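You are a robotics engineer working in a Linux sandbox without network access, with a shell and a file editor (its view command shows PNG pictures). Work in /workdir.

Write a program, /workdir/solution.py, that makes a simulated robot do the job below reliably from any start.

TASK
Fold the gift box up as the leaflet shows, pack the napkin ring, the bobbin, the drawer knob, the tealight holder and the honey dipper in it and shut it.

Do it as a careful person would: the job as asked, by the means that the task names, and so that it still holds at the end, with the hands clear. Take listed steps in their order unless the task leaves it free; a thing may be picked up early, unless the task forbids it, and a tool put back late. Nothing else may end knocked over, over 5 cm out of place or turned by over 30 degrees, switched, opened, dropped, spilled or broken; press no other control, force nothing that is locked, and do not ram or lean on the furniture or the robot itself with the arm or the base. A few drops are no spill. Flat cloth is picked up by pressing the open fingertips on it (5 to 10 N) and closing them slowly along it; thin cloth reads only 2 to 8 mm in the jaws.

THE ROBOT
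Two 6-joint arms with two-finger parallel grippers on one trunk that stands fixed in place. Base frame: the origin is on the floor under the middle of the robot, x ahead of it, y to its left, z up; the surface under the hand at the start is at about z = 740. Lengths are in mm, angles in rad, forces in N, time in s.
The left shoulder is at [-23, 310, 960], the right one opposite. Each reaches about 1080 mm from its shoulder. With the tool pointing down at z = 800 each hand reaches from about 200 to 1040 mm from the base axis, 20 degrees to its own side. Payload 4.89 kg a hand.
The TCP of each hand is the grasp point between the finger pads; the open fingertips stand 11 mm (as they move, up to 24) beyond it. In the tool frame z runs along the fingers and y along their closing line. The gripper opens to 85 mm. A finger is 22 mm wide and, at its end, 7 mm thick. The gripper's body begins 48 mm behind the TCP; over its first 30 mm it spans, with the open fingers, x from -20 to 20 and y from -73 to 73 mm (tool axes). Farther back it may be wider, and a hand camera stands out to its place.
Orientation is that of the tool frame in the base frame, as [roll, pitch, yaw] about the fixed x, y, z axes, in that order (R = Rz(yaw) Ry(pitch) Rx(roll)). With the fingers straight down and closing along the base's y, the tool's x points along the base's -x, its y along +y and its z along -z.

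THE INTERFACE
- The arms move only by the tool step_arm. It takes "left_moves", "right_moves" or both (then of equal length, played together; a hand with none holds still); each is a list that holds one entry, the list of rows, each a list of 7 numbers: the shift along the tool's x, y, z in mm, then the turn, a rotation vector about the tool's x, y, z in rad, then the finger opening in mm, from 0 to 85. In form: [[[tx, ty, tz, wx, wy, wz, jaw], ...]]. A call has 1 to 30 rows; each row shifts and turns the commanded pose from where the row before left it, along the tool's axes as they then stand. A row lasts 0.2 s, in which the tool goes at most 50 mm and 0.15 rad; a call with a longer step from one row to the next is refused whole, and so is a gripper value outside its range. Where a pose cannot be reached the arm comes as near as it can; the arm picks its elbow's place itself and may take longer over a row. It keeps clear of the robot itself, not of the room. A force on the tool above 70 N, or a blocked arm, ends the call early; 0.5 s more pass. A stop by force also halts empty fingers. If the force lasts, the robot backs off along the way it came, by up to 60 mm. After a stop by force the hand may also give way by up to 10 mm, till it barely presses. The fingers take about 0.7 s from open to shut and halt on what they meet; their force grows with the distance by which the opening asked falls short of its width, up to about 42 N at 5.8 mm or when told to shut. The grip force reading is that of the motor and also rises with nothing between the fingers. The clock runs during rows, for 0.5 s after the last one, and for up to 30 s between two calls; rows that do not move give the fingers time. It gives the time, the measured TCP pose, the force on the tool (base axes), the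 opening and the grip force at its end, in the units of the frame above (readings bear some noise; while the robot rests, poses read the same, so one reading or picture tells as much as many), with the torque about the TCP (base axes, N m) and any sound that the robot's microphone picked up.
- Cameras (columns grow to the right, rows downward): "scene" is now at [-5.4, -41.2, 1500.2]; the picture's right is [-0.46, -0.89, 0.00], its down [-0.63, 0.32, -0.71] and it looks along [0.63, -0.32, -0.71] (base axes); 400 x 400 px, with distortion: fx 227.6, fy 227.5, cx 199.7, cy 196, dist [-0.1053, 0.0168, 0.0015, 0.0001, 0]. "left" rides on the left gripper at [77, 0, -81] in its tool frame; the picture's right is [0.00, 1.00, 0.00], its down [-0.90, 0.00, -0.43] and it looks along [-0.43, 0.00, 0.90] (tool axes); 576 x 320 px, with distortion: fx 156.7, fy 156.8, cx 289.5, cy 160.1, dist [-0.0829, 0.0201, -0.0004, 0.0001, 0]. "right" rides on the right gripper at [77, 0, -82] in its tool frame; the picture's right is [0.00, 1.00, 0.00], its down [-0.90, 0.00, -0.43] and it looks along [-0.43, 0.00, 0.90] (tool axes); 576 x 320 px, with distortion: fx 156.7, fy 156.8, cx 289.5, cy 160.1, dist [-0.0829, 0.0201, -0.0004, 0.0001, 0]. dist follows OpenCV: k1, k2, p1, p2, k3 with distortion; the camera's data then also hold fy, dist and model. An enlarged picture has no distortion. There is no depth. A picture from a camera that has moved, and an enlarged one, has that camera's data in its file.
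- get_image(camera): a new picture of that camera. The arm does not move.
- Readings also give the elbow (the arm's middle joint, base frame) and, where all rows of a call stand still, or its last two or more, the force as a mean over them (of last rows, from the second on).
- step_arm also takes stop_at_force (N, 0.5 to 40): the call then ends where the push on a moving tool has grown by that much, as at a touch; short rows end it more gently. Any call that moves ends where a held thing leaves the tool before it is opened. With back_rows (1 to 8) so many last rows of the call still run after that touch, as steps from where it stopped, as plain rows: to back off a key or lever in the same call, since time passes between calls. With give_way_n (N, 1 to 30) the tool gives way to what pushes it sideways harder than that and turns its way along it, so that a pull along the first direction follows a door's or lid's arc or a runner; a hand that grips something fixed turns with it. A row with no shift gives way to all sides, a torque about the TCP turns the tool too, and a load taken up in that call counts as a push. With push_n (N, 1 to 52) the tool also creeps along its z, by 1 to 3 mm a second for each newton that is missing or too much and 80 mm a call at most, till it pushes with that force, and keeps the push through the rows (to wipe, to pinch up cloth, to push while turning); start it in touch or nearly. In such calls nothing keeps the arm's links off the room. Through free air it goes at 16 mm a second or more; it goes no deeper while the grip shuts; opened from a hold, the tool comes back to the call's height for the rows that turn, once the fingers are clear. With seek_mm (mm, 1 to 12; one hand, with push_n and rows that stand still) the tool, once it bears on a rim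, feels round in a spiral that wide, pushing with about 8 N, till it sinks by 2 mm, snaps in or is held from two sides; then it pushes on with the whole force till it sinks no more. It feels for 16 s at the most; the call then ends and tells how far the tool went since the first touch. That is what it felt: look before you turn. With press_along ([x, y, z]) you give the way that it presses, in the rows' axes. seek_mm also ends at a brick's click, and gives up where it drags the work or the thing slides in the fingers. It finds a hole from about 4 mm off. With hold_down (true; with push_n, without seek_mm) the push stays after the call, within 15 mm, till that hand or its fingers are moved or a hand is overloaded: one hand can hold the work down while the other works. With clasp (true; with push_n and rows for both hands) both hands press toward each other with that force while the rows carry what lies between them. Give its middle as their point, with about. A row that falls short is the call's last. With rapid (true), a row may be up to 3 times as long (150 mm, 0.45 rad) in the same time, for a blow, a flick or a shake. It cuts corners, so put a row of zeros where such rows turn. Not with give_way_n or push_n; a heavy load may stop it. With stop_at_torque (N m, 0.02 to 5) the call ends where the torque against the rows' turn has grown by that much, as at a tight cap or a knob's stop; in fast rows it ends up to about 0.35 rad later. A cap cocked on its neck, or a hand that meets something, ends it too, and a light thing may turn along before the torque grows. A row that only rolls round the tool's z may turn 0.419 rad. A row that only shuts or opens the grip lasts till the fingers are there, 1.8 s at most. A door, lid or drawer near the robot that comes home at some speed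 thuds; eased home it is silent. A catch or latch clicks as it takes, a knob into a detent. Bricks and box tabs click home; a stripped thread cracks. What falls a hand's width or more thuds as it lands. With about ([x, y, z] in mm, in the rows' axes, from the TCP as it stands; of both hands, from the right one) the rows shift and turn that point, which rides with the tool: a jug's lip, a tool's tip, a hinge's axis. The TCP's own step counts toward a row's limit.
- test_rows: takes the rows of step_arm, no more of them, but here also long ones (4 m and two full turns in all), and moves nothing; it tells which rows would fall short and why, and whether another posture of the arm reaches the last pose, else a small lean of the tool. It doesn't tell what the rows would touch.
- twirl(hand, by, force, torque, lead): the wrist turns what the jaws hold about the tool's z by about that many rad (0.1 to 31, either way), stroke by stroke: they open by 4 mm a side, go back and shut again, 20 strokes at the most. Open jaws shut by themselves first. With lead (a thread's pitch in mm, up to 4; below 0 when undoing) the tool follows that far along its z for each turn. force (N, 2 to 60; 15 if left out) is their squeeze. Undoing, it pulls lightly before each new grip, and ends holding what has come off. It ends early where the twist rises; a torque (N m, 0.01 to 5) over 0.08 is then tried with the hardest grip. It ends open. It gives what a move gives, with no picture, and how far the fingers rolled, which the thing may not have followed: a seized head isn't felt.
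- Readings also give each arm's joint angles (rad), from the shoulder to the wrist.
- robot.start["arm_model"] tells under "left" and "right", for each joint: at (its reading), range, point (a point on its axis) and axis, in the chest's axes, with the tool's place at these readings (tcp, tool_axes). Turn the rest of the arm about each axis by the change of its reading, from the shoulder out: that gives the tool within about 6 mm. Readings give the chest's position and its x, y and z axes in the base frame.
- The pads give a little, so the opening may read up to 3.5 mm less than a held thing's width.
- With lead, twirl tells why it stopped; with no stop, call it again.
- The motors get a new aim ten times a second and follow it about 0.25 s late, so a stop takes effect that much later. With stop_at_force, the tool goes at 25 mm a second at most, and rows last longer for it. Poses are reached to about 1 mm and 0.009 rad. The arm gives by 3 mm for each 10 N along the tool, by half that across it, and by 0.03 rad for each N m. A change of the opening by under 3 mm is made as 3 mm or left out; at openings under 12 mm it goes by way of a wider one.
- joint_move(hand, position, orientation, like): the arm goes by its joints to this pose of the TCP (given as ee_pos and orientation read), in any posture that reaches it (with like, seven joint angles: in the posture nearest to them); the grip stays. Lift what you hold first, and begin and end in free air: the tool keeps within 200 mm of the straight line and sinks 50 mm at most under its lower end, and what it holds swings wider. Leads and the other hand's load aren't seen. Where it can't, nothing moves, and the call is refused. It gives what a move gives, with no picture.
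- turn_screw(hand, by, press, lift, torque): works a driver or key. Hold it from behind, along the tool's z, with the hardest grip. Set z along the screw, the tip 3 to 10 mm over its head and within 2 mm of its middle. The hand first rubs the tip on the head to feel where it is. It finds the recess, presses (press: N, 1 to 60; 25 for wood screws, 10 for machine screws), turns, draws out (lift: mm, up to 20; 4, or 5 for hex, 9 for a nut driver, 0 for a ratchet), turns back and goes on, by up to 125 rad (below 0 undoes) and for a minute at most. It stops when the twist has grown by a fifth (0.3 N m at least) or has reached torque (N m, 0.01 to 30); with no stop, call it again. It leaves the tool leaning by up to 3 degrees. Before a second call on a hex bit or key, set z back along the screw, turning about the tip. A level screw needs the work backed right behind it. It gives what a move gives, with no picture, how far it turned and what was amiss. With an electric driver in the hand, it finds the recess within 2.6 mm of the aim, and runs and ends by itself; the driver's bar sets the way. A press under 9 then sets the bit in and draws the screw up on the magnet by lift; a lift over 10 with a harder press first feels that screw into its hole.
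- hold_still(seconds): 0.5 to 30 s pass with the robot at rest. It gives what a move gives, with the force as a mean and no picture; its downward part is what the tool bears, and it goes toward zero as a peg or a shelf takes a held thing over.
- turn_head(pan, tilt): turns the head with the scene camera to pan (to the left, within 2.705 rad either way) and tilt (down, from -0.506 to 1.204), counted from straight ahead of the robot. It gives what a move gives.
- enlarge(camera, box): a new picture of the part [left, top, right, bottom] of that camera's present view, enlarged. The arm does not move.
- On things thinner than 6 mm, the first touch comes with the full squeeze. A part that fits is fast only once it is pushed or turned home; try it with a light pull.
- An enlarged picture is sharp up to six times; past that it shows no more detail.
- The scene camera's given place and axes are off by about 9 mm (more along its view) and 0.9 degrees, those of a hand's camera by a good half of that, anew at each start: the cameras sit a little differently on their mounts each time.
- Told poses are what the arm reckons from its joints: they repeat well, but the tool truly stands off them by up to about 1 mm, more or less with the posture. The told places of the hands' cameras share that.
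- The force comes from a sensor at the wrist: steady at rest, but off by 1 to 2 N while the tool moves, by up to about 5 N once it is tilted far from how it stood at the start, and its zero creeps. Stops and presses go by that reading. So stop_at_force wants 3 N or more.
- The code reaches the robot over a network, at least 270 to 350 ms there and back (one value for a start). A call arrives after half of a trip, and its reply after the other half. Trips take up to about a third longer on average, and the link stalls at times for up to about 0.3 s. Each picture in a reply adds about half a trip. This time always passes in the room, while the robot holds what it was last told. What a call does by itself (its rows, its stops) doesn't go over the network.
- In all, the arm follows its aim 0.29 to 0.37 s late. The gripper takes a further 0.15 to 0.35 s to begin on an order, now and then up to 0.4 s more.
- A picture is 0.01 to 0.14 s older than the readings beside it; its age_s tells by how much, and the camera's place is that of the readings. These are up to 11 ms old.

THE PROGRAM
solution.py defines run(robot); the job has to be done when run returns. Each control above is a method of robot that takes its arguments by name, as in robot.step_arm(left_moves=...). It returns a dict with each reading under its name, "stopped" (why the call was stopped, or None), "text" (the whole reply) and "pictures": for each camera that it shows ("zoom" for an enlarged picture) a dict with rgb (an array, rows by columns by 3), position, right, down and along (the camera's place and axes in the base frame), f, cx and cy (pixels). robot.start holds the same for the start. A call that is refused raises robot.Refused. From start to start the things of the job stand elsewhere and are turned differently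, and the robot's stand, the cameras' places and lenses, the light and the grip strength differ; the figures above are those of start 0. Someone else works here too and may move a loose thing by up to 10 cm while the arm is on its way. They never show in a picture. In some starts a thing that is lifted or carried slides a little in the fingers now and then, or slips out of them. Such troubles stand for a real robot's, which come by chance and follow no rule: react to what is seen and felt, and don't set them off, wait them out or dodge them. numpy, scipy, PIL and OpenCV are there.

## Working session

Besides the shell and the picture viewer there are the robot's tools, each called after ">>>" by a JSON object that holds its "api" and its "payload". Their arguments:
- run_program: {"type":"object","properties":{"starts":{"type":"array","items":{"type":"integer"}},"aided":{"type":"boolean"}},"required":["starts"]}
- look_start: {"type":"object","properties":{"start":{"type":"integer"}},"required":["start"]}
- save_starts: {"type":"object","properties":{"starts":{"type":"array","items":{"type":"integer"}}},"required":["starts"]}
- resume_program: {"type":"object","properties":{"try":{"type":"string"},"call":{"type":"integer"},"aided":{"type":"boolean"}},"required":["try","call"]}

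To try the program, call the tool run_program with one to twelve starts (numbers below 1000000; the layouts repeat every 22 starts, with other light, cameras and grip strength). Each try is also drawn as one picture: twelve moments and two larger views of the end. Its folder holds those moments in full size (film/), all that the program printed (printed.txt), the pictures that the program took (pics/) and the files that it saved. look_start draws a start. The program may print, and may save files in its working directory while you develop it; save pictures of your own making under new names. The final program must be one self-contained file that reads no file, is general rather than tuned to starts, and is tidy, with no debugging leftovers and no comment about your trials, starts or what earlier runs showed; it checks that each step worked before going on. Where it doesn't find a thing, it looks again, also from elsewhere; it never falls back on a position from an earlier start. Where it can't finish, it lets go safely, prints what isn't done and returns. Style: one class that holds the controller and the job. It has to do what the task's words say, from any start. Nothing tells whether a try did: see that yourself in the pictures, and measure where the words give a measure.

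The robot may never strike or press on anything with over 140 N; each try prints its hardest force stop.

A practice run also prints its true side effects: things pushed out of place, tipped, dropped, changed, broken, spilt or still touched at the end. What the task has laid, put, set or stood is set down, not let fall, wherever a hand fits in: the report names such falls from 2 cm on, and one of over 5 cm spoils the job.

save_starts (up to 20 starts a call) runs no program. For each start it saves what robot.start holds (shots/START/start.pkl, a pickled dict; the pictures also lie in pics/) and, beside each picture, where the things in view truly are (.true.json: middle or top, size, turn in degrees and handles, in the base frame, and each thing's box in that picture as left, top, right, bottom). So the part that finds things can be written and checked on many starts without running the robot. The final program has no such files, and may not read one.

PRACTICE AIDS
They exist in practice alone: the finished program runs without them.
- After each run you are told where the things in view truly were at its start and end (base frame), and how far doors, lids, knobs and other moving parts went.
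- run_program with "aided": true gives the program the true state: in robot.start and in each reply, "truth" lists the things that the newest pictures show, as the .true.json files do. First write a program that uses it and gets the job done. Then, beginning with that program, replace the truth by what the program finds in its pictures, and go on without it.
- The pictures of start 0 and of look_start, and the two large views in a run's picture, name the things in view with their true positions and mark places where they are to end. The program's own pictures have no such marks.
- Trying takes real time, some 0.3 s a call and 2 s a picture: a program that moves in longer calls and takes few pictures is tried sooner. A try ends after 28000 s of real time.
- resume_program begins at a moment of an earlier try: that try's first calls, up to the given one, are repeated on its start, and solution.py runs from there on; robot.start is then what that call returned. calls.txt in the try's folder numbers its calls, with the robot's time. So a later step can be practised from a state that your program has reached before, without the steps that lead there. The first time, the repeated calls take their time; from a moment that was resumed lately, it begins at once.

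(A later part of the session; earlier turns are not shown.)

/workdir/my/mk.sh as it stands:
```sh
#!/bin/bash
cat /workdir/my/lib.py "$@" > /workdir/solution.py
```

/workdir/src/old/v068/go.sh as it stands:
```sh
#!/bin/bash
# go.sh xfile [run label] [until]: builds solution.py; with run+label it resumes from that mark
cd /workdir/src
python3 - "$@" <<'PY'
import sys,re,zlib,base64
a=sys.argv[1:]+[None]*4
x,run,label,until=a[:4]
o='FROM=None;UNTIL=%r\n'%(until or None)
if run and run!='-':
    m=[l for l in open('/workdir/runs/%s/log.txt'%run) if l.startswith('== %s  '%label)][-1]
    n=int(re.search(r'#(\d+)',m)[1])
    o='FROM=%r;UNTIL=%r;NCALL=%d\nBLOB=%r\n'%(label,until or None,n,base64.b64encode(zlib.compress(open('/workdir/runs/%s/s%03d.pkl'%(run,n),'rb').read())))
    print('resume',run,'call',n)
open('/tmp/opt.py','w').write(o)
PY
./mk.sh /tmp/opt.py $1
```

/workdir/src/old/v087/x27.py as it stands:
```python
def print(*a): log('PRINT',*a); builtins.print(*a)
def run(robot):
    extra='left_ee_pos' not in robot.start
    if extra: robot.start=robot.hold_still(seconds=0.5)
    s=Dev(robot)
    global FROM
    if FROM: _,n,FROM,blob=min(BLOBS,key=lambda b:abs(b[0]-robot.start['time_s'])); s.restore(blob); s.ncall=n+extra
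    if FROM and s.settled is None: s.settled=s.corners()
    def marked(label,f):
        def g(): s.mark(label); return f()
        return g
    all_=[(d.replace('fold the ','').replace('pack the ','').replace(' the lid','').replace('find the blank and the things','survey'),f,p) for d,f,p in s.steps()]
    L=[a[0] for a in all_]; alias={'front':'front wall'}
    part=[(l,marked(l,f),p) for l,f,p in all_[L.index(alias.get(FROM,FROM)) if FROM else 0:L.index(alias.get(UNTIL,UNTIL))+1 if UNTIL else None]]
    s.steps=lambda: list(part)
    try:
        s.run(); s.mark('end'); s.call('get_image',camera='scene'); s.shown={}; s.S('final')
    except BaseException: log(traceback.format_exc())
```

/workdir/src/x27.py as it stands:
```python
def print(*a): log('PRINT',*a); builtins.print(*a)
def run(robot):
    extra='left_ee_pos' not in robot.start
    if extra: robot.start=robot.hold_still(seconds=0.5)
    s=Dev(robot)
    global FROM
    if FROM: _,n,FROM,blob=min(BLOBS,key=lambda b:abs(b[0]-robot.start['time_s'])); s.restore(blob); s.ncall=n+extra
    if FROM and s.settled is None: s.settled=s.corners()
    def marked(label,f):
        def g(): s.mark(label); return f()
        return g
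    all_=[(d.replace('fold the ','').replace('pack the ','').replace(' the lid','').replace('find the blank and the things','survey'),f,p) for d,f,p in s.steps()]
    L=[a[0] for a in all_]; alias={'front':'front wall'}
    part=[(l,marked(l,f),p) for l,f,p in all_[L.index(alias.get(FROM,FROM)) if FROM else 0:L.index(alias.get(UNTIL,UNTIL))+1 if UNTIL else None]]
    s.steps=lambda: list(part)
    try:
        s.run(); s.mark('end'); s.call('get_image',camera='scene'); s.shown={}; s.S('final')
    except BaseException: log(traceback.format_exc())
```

```bash
cd /workdir/src; ls -la; wc -l *.py; cat final.py; cat r4.sh; cat go.sh
```

```text
total 184
drwxr-xr-x  3 agent agent  4096 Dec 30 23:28 .
drwxr-xr-x  9 agent agent  4096 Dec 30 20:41 ..
-rw-r--r--  1 agent agent 15371 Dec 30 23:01 a_head.py
-rw-r--r--  1 agent agent 13575 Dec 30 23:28 a_see.py
-rw-r--r--  1 agent agent 19252 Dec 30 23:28 b_motion.py
-rw-r--r--  1 agent agent 15007 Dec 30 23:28 c_eyes.py
-rw-r--r--  1 agent agent 19787 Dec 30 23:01 c_fold.py
-rw-r--r--  1 agent agent 20965 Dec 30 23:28 d_move.py
-rw-r--r--  1 agent agent  5291 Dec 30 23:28 dev.py
-rw-r--r--  1 agent agent  4086 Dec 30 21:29 e_job.py
-rw-r--r--  1 agent agent   262 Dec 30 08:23 ed.py
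-rw-r--r--  1 agent agent   592 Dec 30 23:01 final.py
-rwxr-xr-x  1 agent agent   903 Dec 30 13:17 go.sh
-rwxr-xr-x  1 agent agent   182 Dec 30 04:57 mk.sh
-rw-r--r--  1 agent agent  1631 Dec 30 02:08 mock.py
drwxr-xr-x 11 agent agent  4096 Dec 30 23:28 old
-rwxr-xr-x  1 agent agent   136 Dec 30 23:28 r4.sh
-rw-r--r--  1 agent agent  1954 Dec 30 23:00 wrap.py
-rw-r--r--  1 agent agent   269 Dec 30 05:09 x25.py
-rw-r--r--  1 agent agent  1293 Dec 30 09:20 x26.py
-rw-r--r--  1 agent agent  1011 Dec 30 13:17 x27.py
-rw-r--r--  1 agent agent  3197 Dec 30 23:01 x28.py
-rw-r--r--  1 agent agent  1802 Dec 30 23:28 x29.py
   328 a_head.py
   257 a_see.py
   344 b_motion.py
   248 c_eyes.py
   302 c_fold.py
   356 d_move.py
    73 dev.py
    92 e_job.py
     4 ed.py
    13 final.py
    28 mock.py
    41 wrap.py
     6 x25.py
    25 x26.py
    18 x27.py
    51 x28.py
    31 x29.py
  2217 total
import re
s=''.join(open(f).read() for f in ('a_head.py','a_see.py','b_motion.py','c_eyes.py','c_fold.py','d_move.py','e_job.py'))
out=[]
for l in s.split('\n'):
    t=l.strip()
    if t.startswith(('self.S(','self.note =')) or t.startswith('if ') and ': self.S(' in t: continue
    out.append(re.sub(r'; self\.S\(.*$','',l))
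s=re.sub(r'\n{4,}','\n\n\n','\n'.join(out)).rstrip()+'\n\n\ndef run(robot):\n    GiftBoxJob(robot).run()\n'
assert 'self.S(' not in s and 'self.note ' not in s
from wrap import wrap
s=wrap(s)
compile(s,'solution.py','exec')
open('/workdir/solution.py','w').write(s)
#!/bin/bash
./go.sh "x29.py x27.py" '090_start500025#246,090_start500027#257,090_start500023#254,090_start500031#218' 'honey dipper' $1
#!/bin/bash
# go.sh xfile [run,run.. label] [until]: builds solution.py; with runs+label it resumes from that mark
cd /workdir/src
python3 - "$@" <<'PY'
import sys,re,zlib,base64
a=sys.argv[1:]+[None]*4
x,runs,label,until=a[:4]
o='FROM=None;UNTIL=%r\n'%(until or None)
if runs and runs!='-':
    o='FROM=%r;UNTIL=%r;BLOBS=[]\n'%(label,until or None)
    for run in runs.split(','):
        run,*at=run.split('#')
        m=[l for l in open('/workdir/runs/%s/log.txt'%run) if l.startswith('== ') and ('  #%s '%at[0] in l if at else l.startswith('== %s  '%label))][-1]
        n=int(re.search(r'#(\d+)',m)[1]); t=int(re.search(r't=(\d+)',m)[1])
        o+='BLOBS.append((%d,%d,%r,%r))\n'%(t,n,m[3:].split('  ')[0],base64.b64encode(zlib.compress(open('/workdir/runs/%s/s%03d.pkl'%(run,n),'rb').read())))
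        print('resume',run,'call',n,'t',t)
open('/tmp/opt.py','w').write(o)
PY
./mk.sh /tmp/opt.py $1
```

```bash
cd /workdir/src; cat e_job.py
```

```text
    # ----- the job -----

    def find_all(self):
        self.survey()
        return True

    def fold(self, name):
        """Makes one of the folds, unless it is made; returns whether the panel stands as it should."""
        top, dwell, least = FOLDS[name]
        angle = self.slope if name == "back wall" else lambda: self.folds[name]
        if angle() < least:
            if name == "back wall" and not self.free_wings():
                self.settled = None
            self.keep_in_place()
            self.clear_way()
            if name == "front wall":
                self.fold_front_wall()
            elif name == "back wall":
                self.raise_lid(top, dwell)
            elif "ear" in name:
                self.fold_ear(name, top)
            else:
                self.fold_panel(name, top, dwell)
        return angle() >= least

    def shut(self):
        """Shuts the box once all the things are seen in it; returns whether it is shut."""
        if self.folds["lid"] < 30:
            view = self.peer()
            for name in THINGS:
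                if name not in self.things or self.refind(name, [view]) == np.inf:
                    self.find_things([name])
            if not all([self.pack(name) for name in THINGS]):
                return False
            self.inspect()
            if not self.fold("back wall"):
                return False
        if self.folds["back wall"] + self.folds["lid"] < 174:
            self.clear_way()
            self.shut_lid()
        return self.folds["back wall"] + self.folds["lid"] >= 174

    def release(self):
        """Sets down what a hand holds, opens the fingers that are on the card and lifts both hands off the box."""
        for hand in HANDS:
            self.resync(hand)
            if self.is_holding(hand):
                self.stroke(hand, (5, shifted(self.aimed(hand), (20 - self.pose(hand)[0][2]) * UP)), stop_at_force=4)
            if self.reading[hand + "_opening"] > 1.5:
                self.play({hand: [(*self.aimed(hand)[:2], min(85, self.reading[hand + "_opening"] + 45))] * 5})
        self.let_go()

    def achieve(self, step, panel=None):
        """Repeats a step until it has worked; after trouble it lets go and looks at the box and the panel afresh."""
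        trouble = None
        for tries in range(7):
            try:
                if trouble:
                    self.release()
                if trouble and self.edge:
                    before = self.corners()
                    self.inspect({panel: self.folds[panel]} if panel else {}, crease_of(panel)[0][1] if panel else 0)
                    self.trusting = isinstance(trouble, Astray) and self.shift_from(before) < 4
                    if tries in (2, 4) and not self.trusting:
                        self.place_blank()
                trouble, self.whim = None, 2.5 * tries
                if step():
                    return True
                self.S('NOT YET')
            except (Trouble, ValueError, self.robot.Refused) as error:
                trouble = error
                print(f"Trying again: {error}.")
        return False

    def steps(self):
        """What has to be done, in its order: a description, the step, and the panel that it moves."""
        steps = [("find the blank and the things", self.find_all, None)]
        steps += [(f"fold the {name}", functools.partial(self.fold, name), name) for name in (*FOLDS, "back wall")]
        steps += [(f"pack the {name}", functools.partial(self.pack, name), None) for name in THINGS]
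        return steps + [("shut the lid", self.shut, "lid")]

    def run(self):
        steps = self.steps()
        while steps and self.achieve(*steps[0][1:]):
            steps.pop(0)
        try:
            self.release()
            self.travel({hand: self.resting(hand) for hand in HANDS})
        except (Trouble, self.robot.Refused) as error:
            print(f"The hands stay where they are: {error}.")
        print("Not done: " + "; ".join(step[0] for step in steps) if steps else "The box is folded, packed and shut.")
```

```bash
cd /workdir/src; cat d_move.py
```

```text
    # ----- moving the things and the blank -----

    def thing(self, name):
        """A thing's centre and heading in the box's frame."""
        centre, heading = self.things[name]
        return (centre - self.origin) @ self.axes, heading - heading_of(self.axes[:, 0])

    def note_thing(self, name, centre, heading):
        self.things[name] = self.origin + self.axes @ centre, heading + heading_of(self.axes[:, 0])

    def grips(self, name, floor):
        """Poses for taking a thing, each with its cost and the heading that the closing fingers give to the thing."""
        (length, width, *_), (centre, lying) = THINGS[name], self.thing(name)
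        grips, long = [], length > width
        twists = [twist for twist in (20, -20, 40, -40) if long and self.gap_to_others(name, centre, lying + twist) > 0]
        options = itertools.product(range(0, 360, 20), (0, 15, 25, 35, 45, 58), (1, -1), (0, *twists))
        for heading, tilt, way, twist in options:
            axes = leaning(heading, tilt, 90 - 90 * way)
            if long:
                axes = tool_axes(axes[:, 2], x=way * level(lying + twist))
            if abs(axes[2, 1]) < 0.13 and (tilt or (heading == 0 if long else way > 0)):
                jaw = min(85, width + 24 + 0.9 * abs(twist))
                # The thing's widest part, 11 high, lies equally far inside the pads' end and their lower side.
                depth = (8.5 - jaw / 2 * abs(axes[2, 1])) / (abs(axes[2, 0]) + abs(axes[2, 2]))
                aside = (11 - depth) * np.clip(3 * axes[2, 0], -1, 1)
                place = centre + (floor - 2) * UP + axes @ [aside, 0, depth - tip_length(width)]
                cost = tilt / 6 + 10 * (tilt > 45) + 30 * abs(axes[2, 1]) + abs(twist) / 3
                grips += [((place + slide * level(lying), axes, jaw), cost + abs(slide) / 3, lying + twist) for slide in (0, 25, -25)[:1 + 2 * long]]
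        return grips

    def plan_carry(self, name, places):
        """A hand and its poses for taking a thing and setting it at one of the places (centre, headings, cost)."""
        (centre, lying), width, obstacles = self.thing(name), THINGS[name][1], self.obstacles(without=name)
        apart = distance_from(footprint(self.folds, self.origin, self.axes))
        floor = CARD * (sample(apart, cell_of(self.things[name][0][None, None]))[0, 0] < 30)
        grips = self.grips(name, floor)
        ways, choices = [[hover(grip[0], 85), grip[0]] for grip in grips], []
        for hand in HANDS:
            scores = [(min(room, 12) - grips[k][1] - 0.5 * effort, hand, k) for k, _, room, effort in self.workable(hand, ways, obstacles)]
            choices += sorted(scores)[-30:]
        for _, hand, k in sorted(choices, reverse=True):
            take, _, heading = grips[k]
            slide = (contact(take) - centre) @ level(lying) * (heading != lying)
            offset = take[0] - centre + slide * (level(heading) - level(lying))
            options = [(place, turn(UP, angle - heading), cost) for place, angles, cost in places for angle in angles]
            sets = [(place - floor * UP + rotation @ offset, rotation @ take[1], width + 7) for place, rotation, _ in options]
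            start = self.joints(hand, [take])[0]
            found = [(min(room, 10) - options[j][2] - 0.7 * np.abs(self.joints(hand, [sets[j]])[0] - start).max(), j)
                     for j, _, room, _ in self.workable(hand, [[hover(pose, 85), pose] for pose in sets], obstacles)]
            if found:
                j = max(found)[1]
                return hand, take, sets[j], heading_of(options[j][1] @ level(heading)), options[j][0]
        return None

    def take_up(self, name, places):
        """Finds a thing from close by and lifts it; returns the plan for carrying it to one of the places."""
        sure = self.is_inside(name)
        for _ in range(5):
            plan = self.plan_carry(name, places())
            if not plan and self.is_at_wall(name):
                self.draw_from_wall(name)
                continue
            if not plan:
                raise Trouble(f"no hand can take the {name} to its place")
            hand, take, *_ = plan
            self.travel({hand: hover(take, 85), OTHER[hand]: self.resting(OTHER[hand])})
            before, moved = self.things[name][0], self.refind(name, [self.look(hand)]) if not sure else 0
            self.S('refind %s %.1f %s' % (name, moved, self.note))
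            if moved == np.inf:    # the fingers may have hidden it
                self.find_things([name])
                sure = np.linalg.norm(self.things[name][0] - before) < 6
            if moved > 4:
                continue
            shut = (*take[:2], 0)
            self.stroke(hand, (25, hover(take, 60 if self.is_inside(name) else 40)))
            if not self.stroke(hand, (5, take), stop_at_force=6):
                self.stroke(hand, (5, shut, shut), (8, shifted(shut, 16 * UP)), (25, hover(shut, 85)))
                self.S('lifted')
                if self.is_holding(hand):
                    return plan
            self.let_go()
            self.find_things([name])
            sure = self.is_inside(name)
        raise Trouble(f"the {name} could not be taken up")

    def is_holding(self, hand):
        return self.aim[hand][2] == 0 and self.reading[hand + "_opening"] > 5

    def set_down(self, hand, pose):
        """Lowers what a hand holds until it stands, and lets go of it."""
        if not self.stroke(hand, (5, shifted((*pose[:2], 0), 14 * UP)), stop_at_force=7):
            self.stroke(hand, (3, shifted((*pose[:2], 0), -4 * UP)), stop_at_force=3)
        self.S('down')
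        here = (*self.pose(hand)[:2], min(85, self.reading[hand + "_opening"] + 12))
        self.stroke(hand, (5, here, here, here), (10, shifted(here, 30 * UP)), (30, hover(here, 85)), (30, (*hover(here, 85)[:2], 85)))

    def carry(self, name, places):
        """Takes a thing to one of the places, or back if that is not free after all, and sees where it lies then."""
        self.let_go()
        hand, take, put, heading, place = self.take_up(name, places)
        origin, (ends, radius) = self.thing(name), capsule_of(name, place, heading)
        self.loads[hand], trouble = ((ends - put[0]) @ put[1], radius), None
        self.last_seen[name] = self.things.pop(name)[0]
        try:
            self.travel({hand: hover((*put[:2], 0), 85)})
            if self.is_packed(name, place, heading):
                self.check_place()
            self.lower(hand, shifted((*put[:2], 0), 26 * UP))
        except Trouble as error:
            put, (place, heading), trouble = take, origin, error
            self.stroke(hand, (25, hover(self.aimed(hand), 85)))
            if self.is_holding(hand):
                self.travel({hand: hover((*put[:2], 0), 85)})
        finally:
            del self.loads[hand]
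        if not self.is_holding(hand):
            self.fallen.add(name)
            self.last_seen[name] = np.r_[self.base_pose(hand)[0][:2], self.origin[2]]
            self.let_go()
            self.find_things([name])
            raise Trouble(f"the {name} slipped out of the fingers")
        self.set_down(hand, put)
        self.note_thing(name, place, heading)
        if self.refind(name, [self.peer() if self.is_inside(name) else self.look(hand)]) == np.inf:
            self.find_things([name])
        self.S('set %s %s' % (name, self.thing(name)[0] - place))
        if trouble:
            raise trouble

    def gap_to_walls(self, name, shift=0):
        """How far a thing, shifted by so much, would stay from the walls on its own side of them."""
        ends, radius = capsule_of(name, *self.thing(name))
        beyond = np.abs(ends + shift)[:, :2].max(1) - 99
        return (-beyond if self.is_inside(name) else beyond).min() - radius

    def is_at_wall(self, name):
        return self.folds["front wall"] > 80 and self.gap_to_walls(name) < 30

    def draw_from_wall(self, name):
        """Presses a finger on a thing that lies too near a wall to be gripped, and draws it into the open."""
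        centre, heading = self.thing(name)

        def room(shift):
            return min(self.gap_to_walls(name, shift), self.gap_to_others(name, centre + shift, heading) + 20)
        shift = max((far * level(angle) for far in (30, 50) for angle in range(0, 360, 30)), key=room)
        options = list(itertools.product(range(0, 360, 30), (0, 15, 30), (0, 90, 180)))
        starts = [touching(np.r_[centre[:2], 44], leaning(*angles)) for angles in options]
        self.drag(starts, [tilt / 3 for _, tilt, _ in options], shift, 5)
        self.note_thing(name, centre + shift, heading)
        self.find_things([name])

    def peer(self):
        """A close view down into the box, which also gives the box's place afresh."""
        view = self.view_of(np.zeros(3), 235, wide=Y)
        if view is None or not self.fit_box([view]):
            self.inspect()
        return view or self.look("scene")

    def is_inside(self, name):
        return self.folds["front wall"] > 80 and np.abs(self.thing(name)[0][:2]).max() < 97

    def gap_to_others(self, name, centre, heading):
        """How far a thing at this place in the box's frame would stay from the other things."""
        ends, radius = capsule_of(name, centre, heading)
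        others = [capsule_of(other, *self.thing(other)) for other in self.things if other != name]
        return gaps(ends[None], np.array([radius]), np.array([c[0] for c in others]), np.array([c[1] for c in others]))

    def least_of(self, field, name, centre, heading):
        """The least value of a map of distances under a thing at this place in the box's frame."""
        ends, radius = capsule_of(name, centre, heading)
        return sample(field, cell_of(np.linspace(*ends, 3) @ self.axes.T + self.origin)[None]).min() - radius

    def free_places(self, name, apart, near):
        """Places for a thing on the bare table, well apart from the box and the other things, the nearest first."""
        found, inland = [], distance_from(~self.top)
        for dx, dy in sorted(itertools.product(range(-400, 401, 25), repeat=2), key=np.linalg.norm):
            place = np.array([near[0] + dx, near[1] + dy, 13])
            angles = [a for a in self.thing(name)[1] + np.arange(0, 360, 45) if self.least_of(apart, name, place, a) > 52
                      and self.least_of(inland, name, place, a) > 25 and self.gap_to_others(name, place, a) > 30]
            reach = min(np.linalg.norm(self.origin + self.axes @ place - shoulder(hand)) for hand in HANDS)
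            if angles and reach < 1040:
                found.append((place, angles, np.hypot(dx, dy) / 40 + max(0, reach - 880) / 20))
            if len(found) == 30:
                break
        return found

    def clear_way(self, moves=()):
        """Takes the things away from where the box will lie after these moves, and from its way there."""
        now = footprint(self.folds, self.origin, self.axes)
        shapes = [footprint(self.folds, *place) for move in moves for place in move[2][1:]] or [now]
        apart = np.minimum(distance_from(shapes[-1]), distance_from(np.max(shapes, 0)) + 20)
        for kind, amount, ((origin, axes), *_) in moves:
            if kind == "swing":
                finger = origin + axes @ (self.swing_point(amount[0]) + 23 * X)
                apart = np.minimum(apart, np.linalg.norm(GRID - finger[:2], axis=-1).astype(np.float32))
        for _ in range(10):
            gap, name = min([(self.least_of(apart, name, *self.thing(name)), name) for name in self.things if not self.is_inside(name)], default=(99, ""))
            if gap > 36:
                return
            room = np.minimum(apart, distance_from(now) + 20)
            self.carry(name, lambda: self.free_places(name, room, self.thing(name)[0]))
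        raise Trouble("the things could not be moved out of the way")

    def workplace(self):
        """The place for the box's base: where both hands reach it, with its left panels over the table's edge."""
        normal, offset = self.edge
        return (offset + 88) * normal - (135 + 140 * normal[1]) * np.cross(UP, normal) + self.origin[2] * UP

    def swing_point(self, pivot):
        """The point of the blank's right edge that, when pushed, turns it about the pivot."""
        name = "right side" if pivot > 0 else "right lid wing"
        flat, raised = SWINGS[pivot]
        return np.array([*(flat if self.folds[name] < 8 else raised), 0])

    def misplacement(self, origin, axes):
        """How far the blank at this place has to go inward, along the table's edge and round; 0 where near enough."""
        normal, goal = self.edge[0], self.workplace()
        skew = wrapped(heading_of(normal) - heading_of(axes[:, 0]))
        skew *= abs(skew) > 2.4 and self.folds["back wall"] < 10
        inward = (goal - origin - (286 * (skew < 0) - 100 * (skew > 0)) * axes[:, 1]) @ normal
        slide = (goal - origin) @ np.cross(UP, normal)
        return inward * (abs(inward) > (20 if skew else 7)), (slide - 12 * np.sign(slide)) * (abs(slide) > 27), skew

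    def moves_from(self, origin, axes):
        """The drags and swings that the blank has room for at this place.

        Each is its kind, a shift or a turn about a pivot, and the blank's places on the way.
        """
        normal, offset = self.edge
        inward, slide, skew = self.misplacement(origin, axes)
        shifts = {(inward, slide), (inward, 0), (0, slide), (inward / 2, 0), (-35, 0), (0, 60), (0, -60)} - {(0, 0)}
        shifts = [a * normal + b * np.cross(UP, normal) for a, b in shifts]
        moves = [("drag", shift, [(origin + k * shift, axes) for k in (0, 0.3, 0.6, 1)]) for shift in shifts]
        for angle, pivot in itertools.product(np.clip(skew, -24, 24) * np.array([1, 0.5]), SWINGS):
            finger = origin + axes @ (self.swing_point(pivot) + 23 * X)
            if pivot * skew < 0 and sample(self.clutter, cell_of(finger)[None, None]) > 38:
                turned = [turn(UP, k * angle) @ axes for k in (0, 0.3, 0.6, 1)]
                moves.append(("swing", (pivot, angle), [(origin + pivot * (axes - new)[:, 1], new) for new in turned]))

        def allowed(places):
            overlap = [(footprint(self.folds, *place) * (self.clutter < 12)).sum() for place in places]
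            return max(overlap) <= overlap[0] + 15 and (places[-1][0] + 75 * places[-1][1][:, 1]) @ normal - offset > 58
        return [move for move in moves if allowed(move[2])]

    def blank_moves(self):
        """A short series of moves that brings the blank square to the workplace, or as near as can be."""
        def end_of(moves):
            return moves[-1][2][-1] if moves else (self.origin, self.axes)

        def to_go(moves):
            inward, slide, skew = self.misplacement(*end_of(moves))
            return np.sqrt(np.hypot(inward, slide) / 60) + np.sqrt(abs(skew) / 10)
        waiting, tried = [[]], []
        while waiting and len(tried) < 40 and (not tried or to_go(tried[-1])):
            waiting.sort(key=lambda moves: 0.7 * len(moves) + to_go(moves))
            tried.append(waiting.pop(0))
            waiting += [tried[-1] + [move] for move in self.moves_from(*end_of(tried[-1]))]
        return min(tried, key=lambda moves: 0.1 * len(moves) + to_go(moves))

    def work_alone(self, ways, costs):
        """Takes a hand to the start of one of the ways; returns the hand and that way."""
        hand, index = self.choose(ways, costs)
        self.travel({hand: ways[index][0], OTHER[hand]: self.resting(OTHER[hand])})
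        self.check_place()
        return hand, ways[index]

    def drag(self, starts, costs, shift, force):
        """Presses a finger down from one of the starts and draws it along."""
        ways = [[hover(start, 80), start, shifted(start, shift), hover(shifted(start, shift), 80)] for start in starts]
        hand, way = self.work_alone(ways, costs)
        self.lower(hand, way[1])
        self.press(hand, force)
        self.S('pressing')
        along = [float(v) for v in -UP @ self.aim[hand][1]]
        self.stroke(hand, (10, shifted(self.aimed(hand), shift)), push_n=force, press_along=along)
        self.S('dragged')
        self.resync(hand)
        self.stroke(hand, (25, hover(self.aimed(hand), 80)))

    def drag_blank(self, shift):
        """Drags the blank by its base; the finger slides on by about a quarter."""
        shift = shift @ self.axes * min(1, 260 / np.linalg.norm(shift))
        options = itertools.product((0, -60, 60), (0, -50, 50), range(0, 360, 30), (0, 20, 35), (0, 180))
        options = [option for option in options if self.overhang(np.array([*option[:2], 0])) < -15]
        lead = 0.12 * unit(shift) * min(np.linalg.norm(shift), 100)
        starts = [touching(np.array([x, y, 8]) - lead, leaning(*angles)) for x, y, *angles in options]
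        self.drag(starts, [tilt / 6 + np.hypot(x, y) / 10 for x, y, _, tilt, _ in options], 1.24 * shift, 12)
        self.relocate(self.origin + self.axes @ shift, self.axes)

    def swing_blank(self, pivot, angle):
        """Pushes one end of the blank sideways by its edge, so that it turns about a point near the other end."""
        edge, centre = self.swing_point(pivot), pivot * Y

        def at(axes, turned, gap, height):
            rotation = turn(UP, turned)
            place, axes, _ = touching(centre + rotation @ (edge + gap * X - centre), rotation @ axes, -rotation[:, 0])
            return hover((place - 20 * UP, axes, 0), height)
        turns = [turn(X, lean) @ tool_axes(-UP, x=way * X) for lean in (0, 20, -20) for way in (1, -1)]
        ways = [[at(axes, 0, 12, 80), at(axes, 0, 12, 4), at(axes, angle, 0, 4), at(axes, angle, 10, 80)] for axes in turns]
        hand, way = self.work_alone(ways, [20 * abs(axes[1, 2]) for axes in turns])
        axes = way[0][1]
        self.lower(hand, way[1])
        self.stroke(hand, (1.5, at(axes, 0, 12, -6)), stop_at_force=3)
        floor = self.pose(hand)[0][2] - at(axes, 0, 12, 0)[0][2] + 0.4
        self.stroke(hand, (8, at(axes, 0, 10, floor), *[at(axes, a, 0, floor) for a in np.linspace(0, angle, 6)], at(axes, angle, 8, 6)), (30, way[3]))
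        self.relocate(self.origin + self.axes @ (centre - turn(UP, angle) @ centre), turn(UP, angle) @ self.axes)

    def place_blank(self):
        """Clears the things out of the way and brings the blank to where both hands can work on it."""
        for _ in range(10):
            moves = self.blank_moves()
            self.S('moves %s' % [m[:2] for m in moves])
            self.clear_way(moves)
            if not moves:
                break
            kind, amount, _ = moves[0]
            if kind == "drag":
                self.drag_blank(amount)
            else:
                self.swing_blank(*amount)
            self.inspect()
        self.settled = self.corners()

    def keep_in_place(self):
        if self.settled is None or self.shift_from(self.settled) > 25:
            self.place_blank()

    def is_packed(self, name, centre, heading, margin=0):
        ends, radius = capsule_of(name, centre, heading)
        return (np.abs(ends[:, :2] - [0, 4]) + radius + margin < [85, 84]).all()

    def pack(self, name):
        """Sets a thing down in the box, clear of the others and of where the wings and the flap will come down."""
        def places():
            inside = [other for other in self.things if self.is_inside(other)]
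            found, waiting = [], [other for other in THINGS if other != name and other not in inside]
            for x, y in itertools.product(np.arange(-66, 67, 6), repeat=2):
                place = np.array([x, y, CARD + 13])
                angles = [a for a in range(0, 360, 30) if self.is_packed(name, place, a, 4) and self.gap_to_others(name, place, a) > 3]
                crowding = [(THINGS[name][1] + THINGS[other][1]) / 2 + 12 - np.linalg.norm(place[:2] - SLOTS[other]) for other in waiting]
                if angles:
                    cost = np.linalg.norm(place[:2] - SLOTS[name]) / 2 + np.maximum(crowding, 0).sum()
                    found.append((place, angles, cost))
            return sorted(found, key=lambda place: place[2])[:50]
        if name not in self.things or self.whim and not self.is_inside(name):
            self.find_things([name])
        # What has fallen into the box may lie on another thing or in its room, so it is set in its own place.
        if name in self.fallen or not self.is_packed(name, *self.thing(name)):
            self.fallen.discard(name)
            self.keep_in_place()
            if not self.plan_carry(name, places()) and not self.is_at_wall(name):    # nearer by, there are more grips
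                apart = distance_from(footprint(self.folds, self.origin, self.axes))
                self.carry(name, lambda: self.free_places(name, apart, (0, -190)))
            self.carry(name, places)
        return self.is_packed(name, *self.thing(name))
```

```bash
cd /workdir/src; cat x29.py x27.py x28.py dev.py mk.sh
```

```text
_Dev=Dev
class Dev(_Dev):
    """Staged drops near the walls."""
    def __init__(s,robot):
        super().__init__(robot)
        s.rng=np.random.default_rng(int(robot.start['time_s'])+SEED)
        s.drop=set(s.rng.choice(list(THINGS),NDROP,replace=False)); s.dropping=None
    def carry(s,name,places):
        s.dropping=name if name in s.drop and s.folds['front wall']>80 else None
        return super().carry(name,places)
    def travel(s,goals):
        if s.loads and s.dropping:
            name=s.dropping; s.dropping=None; s.drop.discard(name); (h,g),=goals.items(); r=THINGS[name][1]/2; U=s.rng.uniform
            kind=s.rng.choice(KINDS)
            xy={'out':(U(-50,80),-104-r-U(-4,14)),'side':(102+r+U(-4,14),U(-80,20)),'front':(U(-70,70),-92+r+U(-4,8)),'in':(s.rng.choice([-1,1])*(94-r-U(-4,8)),U(-70,20)),'any':(U(-70,70),U(-75,70))}[kind]
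            c=g[0]+s.loads[h][0].mean(0)@g[1].T
            try: super().travel({h:shifted(g,np.r_[np.array(xy)-c[:2],-12])})
            except Trouble as e:
                log('PRINT not staged',e); return super().travel(goals)
            j=s.reading[h+'_opening']; p=s.aimed(h)
            s.play({h:[(*p[:2],min(85,j+10))]*4}); s.play({h:[(*p[:2],0)]*3})
            log('PRINT DROPPED',name,kind,np.array(xy))
            raise Trouble('a move was stopped: staged')
        return super().travel(goals)
    def find_things(s,names,views=()):
        try: super().find_things(names,views)
        finally:
            t=s.truth.get(names[0],{}); log('PRINT sought',names[0],s.thing(names[0])[0] if names[0] in s.things else None,'true',(t.get('centre',0)-s.origin)@s.axes,'tilt',t.get('tilt'))
    def draw_from_wall(s,name):
        log('PRINT DRAW',name); super().draw_from_wall(name)
SEED,NDROP,KINDS=1,3,('out','side','front','in')
def print(*a): log('PRINT',*a); builtins.print(*a)
def run(robot):
    extra='left_ee_pos' not in robot.start
    if extra: robot.start=robot.hold_still(seconds=0.5)
    s=Dev(robot)
    global FROM
    if FROM: _,n,FROM,blob=min(BLOBS,key=lambda b:abs(b[0]-robot.start['time_s'])); s.restore(blob); s.ncall=n+extra
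    if FROM and s.settled is None: s.settled=s.corners()
    def marked(label,f):
        def g(): s.mark(label); return f()
        return g
    all_=[(d.replace('fold the ','').replace('pack the ','').replace(' the lid','').replace('find the blank and the things','survey'),f,p) for d,f,p in s.steps()]
    L=[a[0] for a in all_]; alias={'front':'front wall'}
    part=[(l,marked(l,f),p) for l,f,p in all_[L.index(alias.get(FROM,FROM)) if FROM else 0:L.index(alias.get(UNTIL,UNTIL))+1 if UNTIL else None]]
    s.steps=lambda: list(part)
    try:
        s.run(); s.mark('end'); s.call('get_image',camera='scene'); s.shown={}; s.S('final')
    except BaseException: log(traceback.format_exc())
_Dev=Dev
class Dev(_Dev):
    """Staged faults."""
    def __init__(s,robot):
        super().__init__(robot)
        s.rng=np.random.default_rng(int(abs(sum(robot.start['left_ee_pos'])*1000+sum(robot.start['pictures']['scene']['position'])*77777))+SEED if 'pictures' in robot.start else SEED)
        labels=list(FOLDS)+['shut']+list(THINGS)[1:3]
        s.shove={l:bool(s.rng.random()<BLIND) for l in s.rng.choice(labels,NBOX,replace=False)}
        s.lost=set(s.rng.choice(list(THINGS),NLOST,replace=False)); s.drop={n:float(s.rng.choice(WHERE)) for n in s.rng.choice(list(THINGS),NDROP,replace=False)}
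        s.dropping=None; s.staging=False
        log('PRINT faults',s.shove,s.lost,s.drop)
    def mark(s,label):
        super().mark(label)
        if label in s.shove:
            blind=s.shove.pop(label); old=(s.origin,s.axes); things=dict(s.things)
            for _ in range(200):
                sh=level(s.rng.uniform(0,360))*s.rng.uniform(40,100)
                fp=np.max([footprint(s.folds,s.origin+k*sh,s.axes) for k in (0.3,0.6,1)],0); ap=distance_from(fp)
                if (s.origin+sh)@s.edge[0]-s.edge[1]>65 and (fp*(s.clutter<5)).sum()<10 and all(s.least_of(ap,n,*s.thing(n))>8 for n in s.things if not s.is_inside(n)): break
            else: return
            try: s.drag_blank(sh)
            except Trouble as e: log('PRINT stage failed',e); return
            s.travel({h:s.resting(h) for h in HANDS})
            s.origin,s.axes=old; s.things=things; s.trusting=blind
            log('PRINT SHOVED',sh@s.axes,'blind' if blind else '')
    def carry(s,name,places):
        if name in s.lost and not s.is_inside(name):
            s.lost.discard(name); c,h=s.things[name]
            for _ in range(50):
                sh=level(s.rng.uniform(0,360))*s.rng.uniform(20,100); s.things[name]=(c+sh,h+s.rng.uniform(-30,30))
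                if s.gap_to_others(name,*s.thing(name))>15 and min(np.linalg.norm(c+sh-shoulder(h_)) for h_ in HANDS)<1040 and s.least_of(distance_from(footprint(s.folds,s.origin,s.axes)),name,*s.thing(name))>15: break
            log('PRINT LOST',name,sh)
        s.dropping=name if name in s.drop else None
        return super().carry(name,places)
    def travel(s,goals):
        if s.loads and s.dropping:
            k=s.drop.pop(s.dropping); name=s.dropping; s.dropping=None; (h,g),=goals.items(); a=s.aimed(h)
            tw=Rotation.from_matrix(a[1].T@g[1]).as_rotvec()
            mid=hover((a[0]+k*(g[0]-a[0]),a[1]@Rotation.from_rotvec(k*tw).as_matrix(),0),85)
            try:
                if k: super().travel({h:mid})
            except Trouble: pass
            j=s.reading[h+'_opening']; p=s.aimed(h)
            s.play({h:[(*p[:2],min(85,j+10))]*4}); s.play({h:[(*p[:2],0)]*3})
            log('PRINT DROPPED',name,k,p[0])
            raise Trouble('a move was stopped: staged')
        return super().travel(goals)
    def find_things(s,names,views=()):
        super().find_things(names,views)
        if len(names)==1: log('PRINT found',names[0],s.thing(names[0])[0],(s.things[names[0]][0]-s.truth[names[0]]['centre']),'tilt',s.truth[names[0]].get('tilt'))
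SEED,NBOX,BLIND,NLOST,NDROP,WHERE=2,1,0.6,1,2,(0.5,0.7,0.8,0.9,1)
import builtins, pickle, time, traceback, os
np.set_printoptions(precision=1,suppress=True,linewidth=220,legacy='1.25')
_LOG=open('log.txt','w')
def log(*a): builtins.print(*a,file=_LOG,flush=True)
SHORT={n:''.join(w[0] for w in n.split()).upper() if ' ' in n else n for n in PANELS}
SHORT.update({'lid flap':'flap','right lid wing':'RW','left lid wing':'LW'})
PIV={'left side':(-96.5,0),'right side':(96.5,0),'back wall':(0,101.7),'front wall':(0,-101.7),'lid':(0,149.6),'lid flap':(0,342.6),'left lid wing':(-92,246.5),'right lid wing':(92,246.5),'wall top':(0,-149.5),'inner wall':(0,-156.2)}
STATE=('origin','axes','folds','aim','holder','mounts','edge','top','clutter','things','clicks','true','settled','rocked','fallen','last_seen')
CHEAT=False; TAB=True
class Dev(GiftBoxJob):
    ncall=0; note=0; nview=0
    def __init__(s,robot):
        s.truth={}; s.true={}; s.tp=None; s.shown={}; super().__init__(robot); s.take(robot.start)
    def take(s,r):
        T={t['name']:t for t in r.get('truth') or []}; s.truth.update(T)
        for t in T.values():
            if 'now' in t: s.true[t['name'][9:]]=t['now']
        if 'gift box' in T:
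            g=T['gift box']; F=panel_frames(s.true); P=[(0,0)]; Q=[g['centre'][:2]]
            for n,p in PIV.items():
                if 'gift box '+n in T: R,t=F[n]; P.append((R@[*p,1.5]+t)[:2]); Q.append(T['gift box '+n]['pivot'][:2])
            P=np.array(P,float);Q=np.array(Q,float); a=g['yaw']
            if len(P)>=4:
                p=P-P.mean(0);q=Q-Q.mean(0); a=np.degrees(np.arctan2((p[:,0]*q[:,1]-p[:,1]*q[:,0]).sum(),(p*q).sum()))
            B=turn(UP,a); s.tp=np.r_[Q.mean(0)-B[:2,:2]@P.mean(0),740],a,g['tilt']
    def call(s,control,**a):
        r=super().call(control,**a); s.take(r); s.ncall+=1
        ex=[l[:300] for l in r['text'].split('\n') if l and not l.startswith(('left_','right_','chest','head','time_s','left joints','right joints'))]
        ex=[l for l in ex if 'the force on the tool changed' not in l or 'heard' in l]
        ex=[l for l in ex if not l.startswith('stops so far')]
        if ex and control in('step_arm','hold_still'): log('   !',r.get('time_s'),*ex)
        return r
    def look(s,camera):
        v=super().look(camera); v['id']=s.ncall
        pickle.dump({'view':{**v,'rgb':v['rgb'].round().astype('u1'),'clear':np.packbits(v['clear'])},'true':dict(s.true),'tp':s.tp,'truth':dict(s.truth),**{k:getattr(s,k) for k in ('origin','axes','folds','mounts','things')}},open('v%03d.pkl'%s.ncall,'wb'))
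        return v
    def off(s):
        return 'd%s %.1f'%(((s.tp[0]-s.origin)@s.axes)[:2],wrapped(s.tp[1]-heading_of(s.axes[:,0])))+(' tilt%d'%s.tp[2] if s.tp[2] else '') if s.tp else ''
    def S(s,tag):
        if tag.endswith('!'): s.call('get_image',camera='scene')
        o=['%-8s'%tag,'#%d'%s.ncall,s.reading['time_s']]
        for h in HANDS:
            if h==s.holder: o+=['hold%.0f'%s.force(h)[2]]
            elif s.pose(h)[0][2]<260: o+=[h[0].upper(),s.pose(h)[0],'F',s.force(h).round().astype(int),'j%.0f'%s.reading[h+'_opening']]
        o+=[s.off(),' '.join('%s=%.0f'%(SHORT[k],v) for k,v in s.true.items() if abs(v-s.shown.get(k,0))>1.5)]
        if s.true.get('wall top',0)+s.true.get('inner wall',0)>130 and TAB:
            R,t=panel_frames(s.true)['inner wall']
            if not s.true.get('right lid wing',0)>20: o+=['tab',(R@[0,-204.9,1.5]+t)[1:]+[101.7,0]]
        s.shown.update({k:v for k,v in s.true.items() if abs(v-s.shown.get(k,0))>1.5})
        log(*o)
    def fit_box(s,views,loose=(),calibrate=False):
        ok=super().fit_box(views,loose,calibrate)
        log('   fit',[v['id'] for v in views],'ok' if ok else 'FAILED',*s.note[:2],s.off(),*['%s %.0f(%.0f)+-%.1f'%(SHORT[n],s.folds[n],s.true.get(n,-999),d) for n,d in zip(loose,s.note[2])],'|',*['%s %.0f(%.0f)'%(SHORT[n],s.folds[n],v) for n,v in s.true.items() if abs(v-s.folds[n])>4 and n not in loose])
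        return ok
    def plan(s,*a,**k):
        t=time.process_time(); r=super().plan(*a,**k)
        d='keep'
        if r[2]:
            z=r[2][1][:,2]; d='spot %s az %.0f tilt %.0f'%(contact(r[2])[:2],heading_of(-z)%360,np.degrees(np.arccos(-z[2])))
        log('plan',r[0],r[1],d,'room %.0f'%s.note,'cpu %.1f'%(time.process_time()-t)); return r
    def find_things(s,names,views=()):
        super().find_things(names,views); log('   found',*[(n[:6],(s.things[n][0]-s.truth[n]['centre'])[:2]) for n in names if n in s.truth])
    def inspect(s,guesses=(),*a):
        super().inspect(guesses,*a)
        bad={n:v for n,v in s.true.items() if abs(v-s.folds[n])>10 and n in guesses}
        if bad: log('   WRONG',{n:(round(s.folds[n]),v) for n,v in bad.items()})
    def mark(s,label):
        log('== %s  #%d t=%.0f cpu=%.0f'%(label,s.ncall,s.reading['time_s'],time.process_time()))
        pickle.dump({k:getattr(s,k) for k in STATE}|{'top':None if s.top is None else np.packbits(s.top),'clutter':None if s.top is None else s.clutter.clip(-300,300).astype('i2')},open('s%03d.pkl'%s.ncall,'wb'))
    def restore(s,blob):
        import base64,zlib
        s.__dict__.update(pickle.loads(zlib.decompress(base64.b64decode(blob)))); s.shown=dict(s.true)
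        if s.top is not None: s.top=np.unpackbits(s.top)[:s.clutter.size].reshape(s.clutter.shape)>0; s.clutter=s.clutter.astype('f4')
#!/bin/bash
cd /workdir/src; cat a_head.py a_see.py b_motion.py $(ls c_*.py d_*.py e_*.py 2>/dev/null) dev.py "$@" > /workdir/solution.py; python3 -m py_compile /workdir/solution.py
```

```bash
cd /workdir/runs; ls | tail -8; d=$(ls -d 094*); grep -nE "PRINT|^pressing|^dragged|FAILED|^set |^lifted|^refind|^down|stop" $d/log.txt | cut -c1-220 | head -70
```

```text
090_start500028
090_start500029
090_start500030
090_start500031
091_start500025
092_start500027
093_start500023
094_start500031
2:refind honey dipper 3.1 [0.4322312304327833] #220 595.2 R [ 381.9 -383.9  107. ] F [0 0 0] j47 d[-0.2  0.9] -0.2 
3:lifted   #223 602.6 R [ 382.4 -383.6  109.4] F [0 0 0] j14 d[-0.2  0.9] -0.2 
4:PRINT DROPPED honey dipper out [  70.9 -118.6]
15:PRINT sought honey dipper None true [  70.5 -111.6   11. ] tilt 36
16:PRINT Trying again: not all the things are to be seen.
29:PRINT sought honey dipper [  69.9 -111.1   13. ] true [  70.4 -111.6   11. ] tilt 36
30:refind honey dipper inf [] #267 683.7 L [  68.9 -111.8  106.3] F [0 0 0] j47 d[0.9 0.6] -0.0 
34:PRINT sought honey dipper [  69.9 -114.8   13. ] true [  69.6 -114.6   11. ] tilt 36
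35:refind honey dipper 0.0 [0.2] #272 694.5 R [  69.6 -115.3  102. ] F [1 0 1] j65 d[ 0.  -2.4] 0.0 
36:lifted   #275 705.3 R [  69.6 -115.7  108.2] F [ 1  1 -1] j24 d[-28.7 -39.4] 20.7 tilt1 BW=32 IW=91
37:   fit [277, 278] FAILED [(44, 292), (9, 210)] [3.  3.6 0.9] d[-63.6 172.1] -0.9 tilt1 | LBE 90(84)
38:down     #282 719.3 R [  70.3 -115.4   29. ] F [0 1 1] j24 d[-28.  -39.3] 20.9 
43:PRINT sought honey dipper [  68.9 -112.4   13. ] true [  68.2 -114.7   10. ] tilt 72
44:set honey dipper [-1.   2.4  0. ] #290 731.4 d[1.1 0.5] -0.1 
45:PRINT Trying again: the box is not where it was.
51:PRINT sought honey dipper [  68.1 -112.7   13. ] true [  67.7 -114.8   10. ] tilt 72
53:refind honey dipper 19.2 [2.8974094489975504] #300 750.0 L [  69.7 -112.2  104.2] F [0 1 0] j65 d[0.7 0.4] -0.1 
54:refind honey dipper 17.4 [0.8857869263062874] #302 755.8 R [  86.2 -113.   102.8] F [0 0 1] j65 d[0.7 0.4] -0.1 
55:refind honey dipper 2.4 [0.6011109468954204] #304 758.3 R [  69.9 -115.   102.8] F [0 1 0] j65 d[0.7 0.4] -0.1 
56:lifted   #307 769.8 R [  69.2 -114.7  108.4] F [ 1  1 -1] j24 d[-28.4 -38. ] 20.8 IW=93
57:down     #311 778.4 R [  69.7 -164.8   30.4] F [1 1 0] j24 d[  3.9 -59.7] 0.9 
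65:PRINT sought honey dipper [  69.2 -111.8   13. ] true [  69.  -113.3   10. ] tilt 72
66:set honey dipper [-0.6 53.5 -0. ] #323 797.4 d[0.8 0.5] 0.1 
69:pressing #326 809.3 hold15 d[1.  0.4] 0.1 
70:dragged  #327 811.7 L [42.8 34.2 26.6] F [-5 -1 12] j0 d[41.2 31. ] 3.3 BW=30
75:pressing #335 828.4 hold16 d[0.6 0.9] -0.2 
76:dragged  #336 831.1 R [-1.3 66.9 26.8] F [ 0 -4 11] j0 d[ 2.  63.1] 0.0 
80:refind honey dipper 7.1 [0.5358950980307374] #341 840.0 R [  19.  -207.   104.9] F [0 1 0] j47 d[0.8 0.4] -0.2 
81:refind honey dipper 1.7 [0.27922784309823145] #343 842.6 R [  24.5 -204.4  105.2] F [0 0 1] j47 d[0.8 0.4] -0.2 
82:lifted   #346 850.3 R [  24.4 -204.5  108. ] F [1 1 0] j14 d[0.8 0.4] -0.2 
84:down     #352 861.7 R [ 1.2 65.9 28.2] F [0 1 1] j14 d[0.7 0.4] -0.1 
86:set honey dipper [ 2.7 -3.3 -3. ] #355 867.4 R [ 53.2  -0.1 152.4] F [0 0 1] j85 d[0.8 0.3] -0.0 
88:refind tealight holder 2.9 [0.47375023437873715] #357 871.6 R [ 151.6 -349.4   97.7] F [1 1 1] j79 d[0.8 0.2] -0.1 
89:lifted   #360 878.9 R [ 151.6 -348.7  108.4] F [0 1 0] j55 d[0.8 0.2] -0.1 
90:PRINT DROPPED tealight holder out [  74.2 -138.7]
94:PRINT sought tealight holder [  74.3 -139.    13. ] true [  74.1 -135.1   11. ] tilt 0
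95:PRINT Trying again: the tealight holder slipped out of the fingers.
101:PRINT sought tealight holder [  73.2 -138.2   13. ] true [  74.  -135.5   11. ] tilt 0
102:refind tealight holder 3.0 [0.7707037520405858] #377 905.7 R [  73.3 -138.6   97.7] F [1 0 1] j79 d[0.6 0.5] -0.1 
103:lifted   #380 913.2 R [  73.  -138.5  108.7] F [1 1 0] j55 d[0.6 0.5] -0.1 
105:down     #386 923.7 R [-42.1  11.   25.2] F [1 0 0] j55 d[0.6 0.5] -0.1 
107:set tealight holder [ 2.2 -2.1 -3. ] #389 929.2 R [ 50.8  14.1 152.8] F [0 1 0] j85 d[0.4 0.5] -0.0 
109:refind napkin ring 1.3 [0.6400738513503281] #391 933.9 R [ -73.4 -363.9  102.5] F [1 1 0] j68 d[0.4 0.5] -0.0 
110:lifted   #394 941.3 R [ -72.6 -364.   109. ] F [0 0 1] j44 d[0.4 0.5] -0.0 
112:down     #400 952.2 R [41.4 12.3 27.9] F [0 0 1] j44 d[0.4 0.5] -0.0 
114:set napkin ring [-0.9 -2.2 -3. ] #403 957.9 R [ 52.7 -13.7 152.9] F [0 0 0] j85 d[0.8 0.6] 0.0 
116:refind bobbin 1.3 [0.5936043376093988] #405 962.9 R [-116.1 -454.2  105.4] F [0 1 0] j57 d[1.  0.6] -0.2 
117:lifted   #408 970.4 R [-115.9 -453.8  110.8] F [1 0 0] j32 d[1.  0.6] -0.2 
118:PRINT DROPPED bobbin side [118.  -14.3]
122:PRINT sought bobbin [120.1 -17.6  13. ] true [115.2 -16.   12. ] tilt 0
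123:PRINT Trying again: the bobbin slipped out of the fingers.
129:PRINT sought bobbin [119.3 -17.5  13. ] true [115.1 -15.9  12. ] tilt 0
130:refind bobbin 3.3 [0.8838764797921633] #425 997.7 R [121.1 -17.7 105.9] F [0 1 1] j57 d[0.6 0.5] -0.0 
131:lifted   #428 1005.2 R [121.1 -17.5 110.3] F [1 0 0] j33 d[-0.3  0.2] -0.3 
133:down     #434 1015.0 R [-28.1 -47.   33. ] F [ 0 -1  2] j32 d[-0.3  0.2] -0.3 
135:set bobbin [ 0.2 -7.1 -3. ] #437 1020.8 R [ 51.5  14.6 152.8] F [0 0 0] j85 d[0.4 0.3] 0.0 
137:refind drawer knob 2.1 [0.574420937859676] #439 1025.5 R [-153.2 -288.6  103.2] F [0 0 1] j58 d[0.3 0.4] 0.1 
138:lifted   #442 1032.8 R [-153.4 -288.7  107.6] F [1 1 0] j33 d[0.3 0.4] 0.1 
140:down     #448 1043.3 R [ 35.7 -41.3  27.9] F [0 1 1] j33 d[0.4 0.3] 0.0 
142:set drawer knob [ 0.7 -2.5 -3. ] #451 1049.0 R [ 51.6  13.6 153. ] F [ 0  1 -1] j85 d[0.7 0.3] 0.1 
150:   ! 1081.1 stopped in row 10 (left hand): the held thing left the tool; the commanded pose is now the measured one
158:PRINT The box is folded, packed and shut.
```

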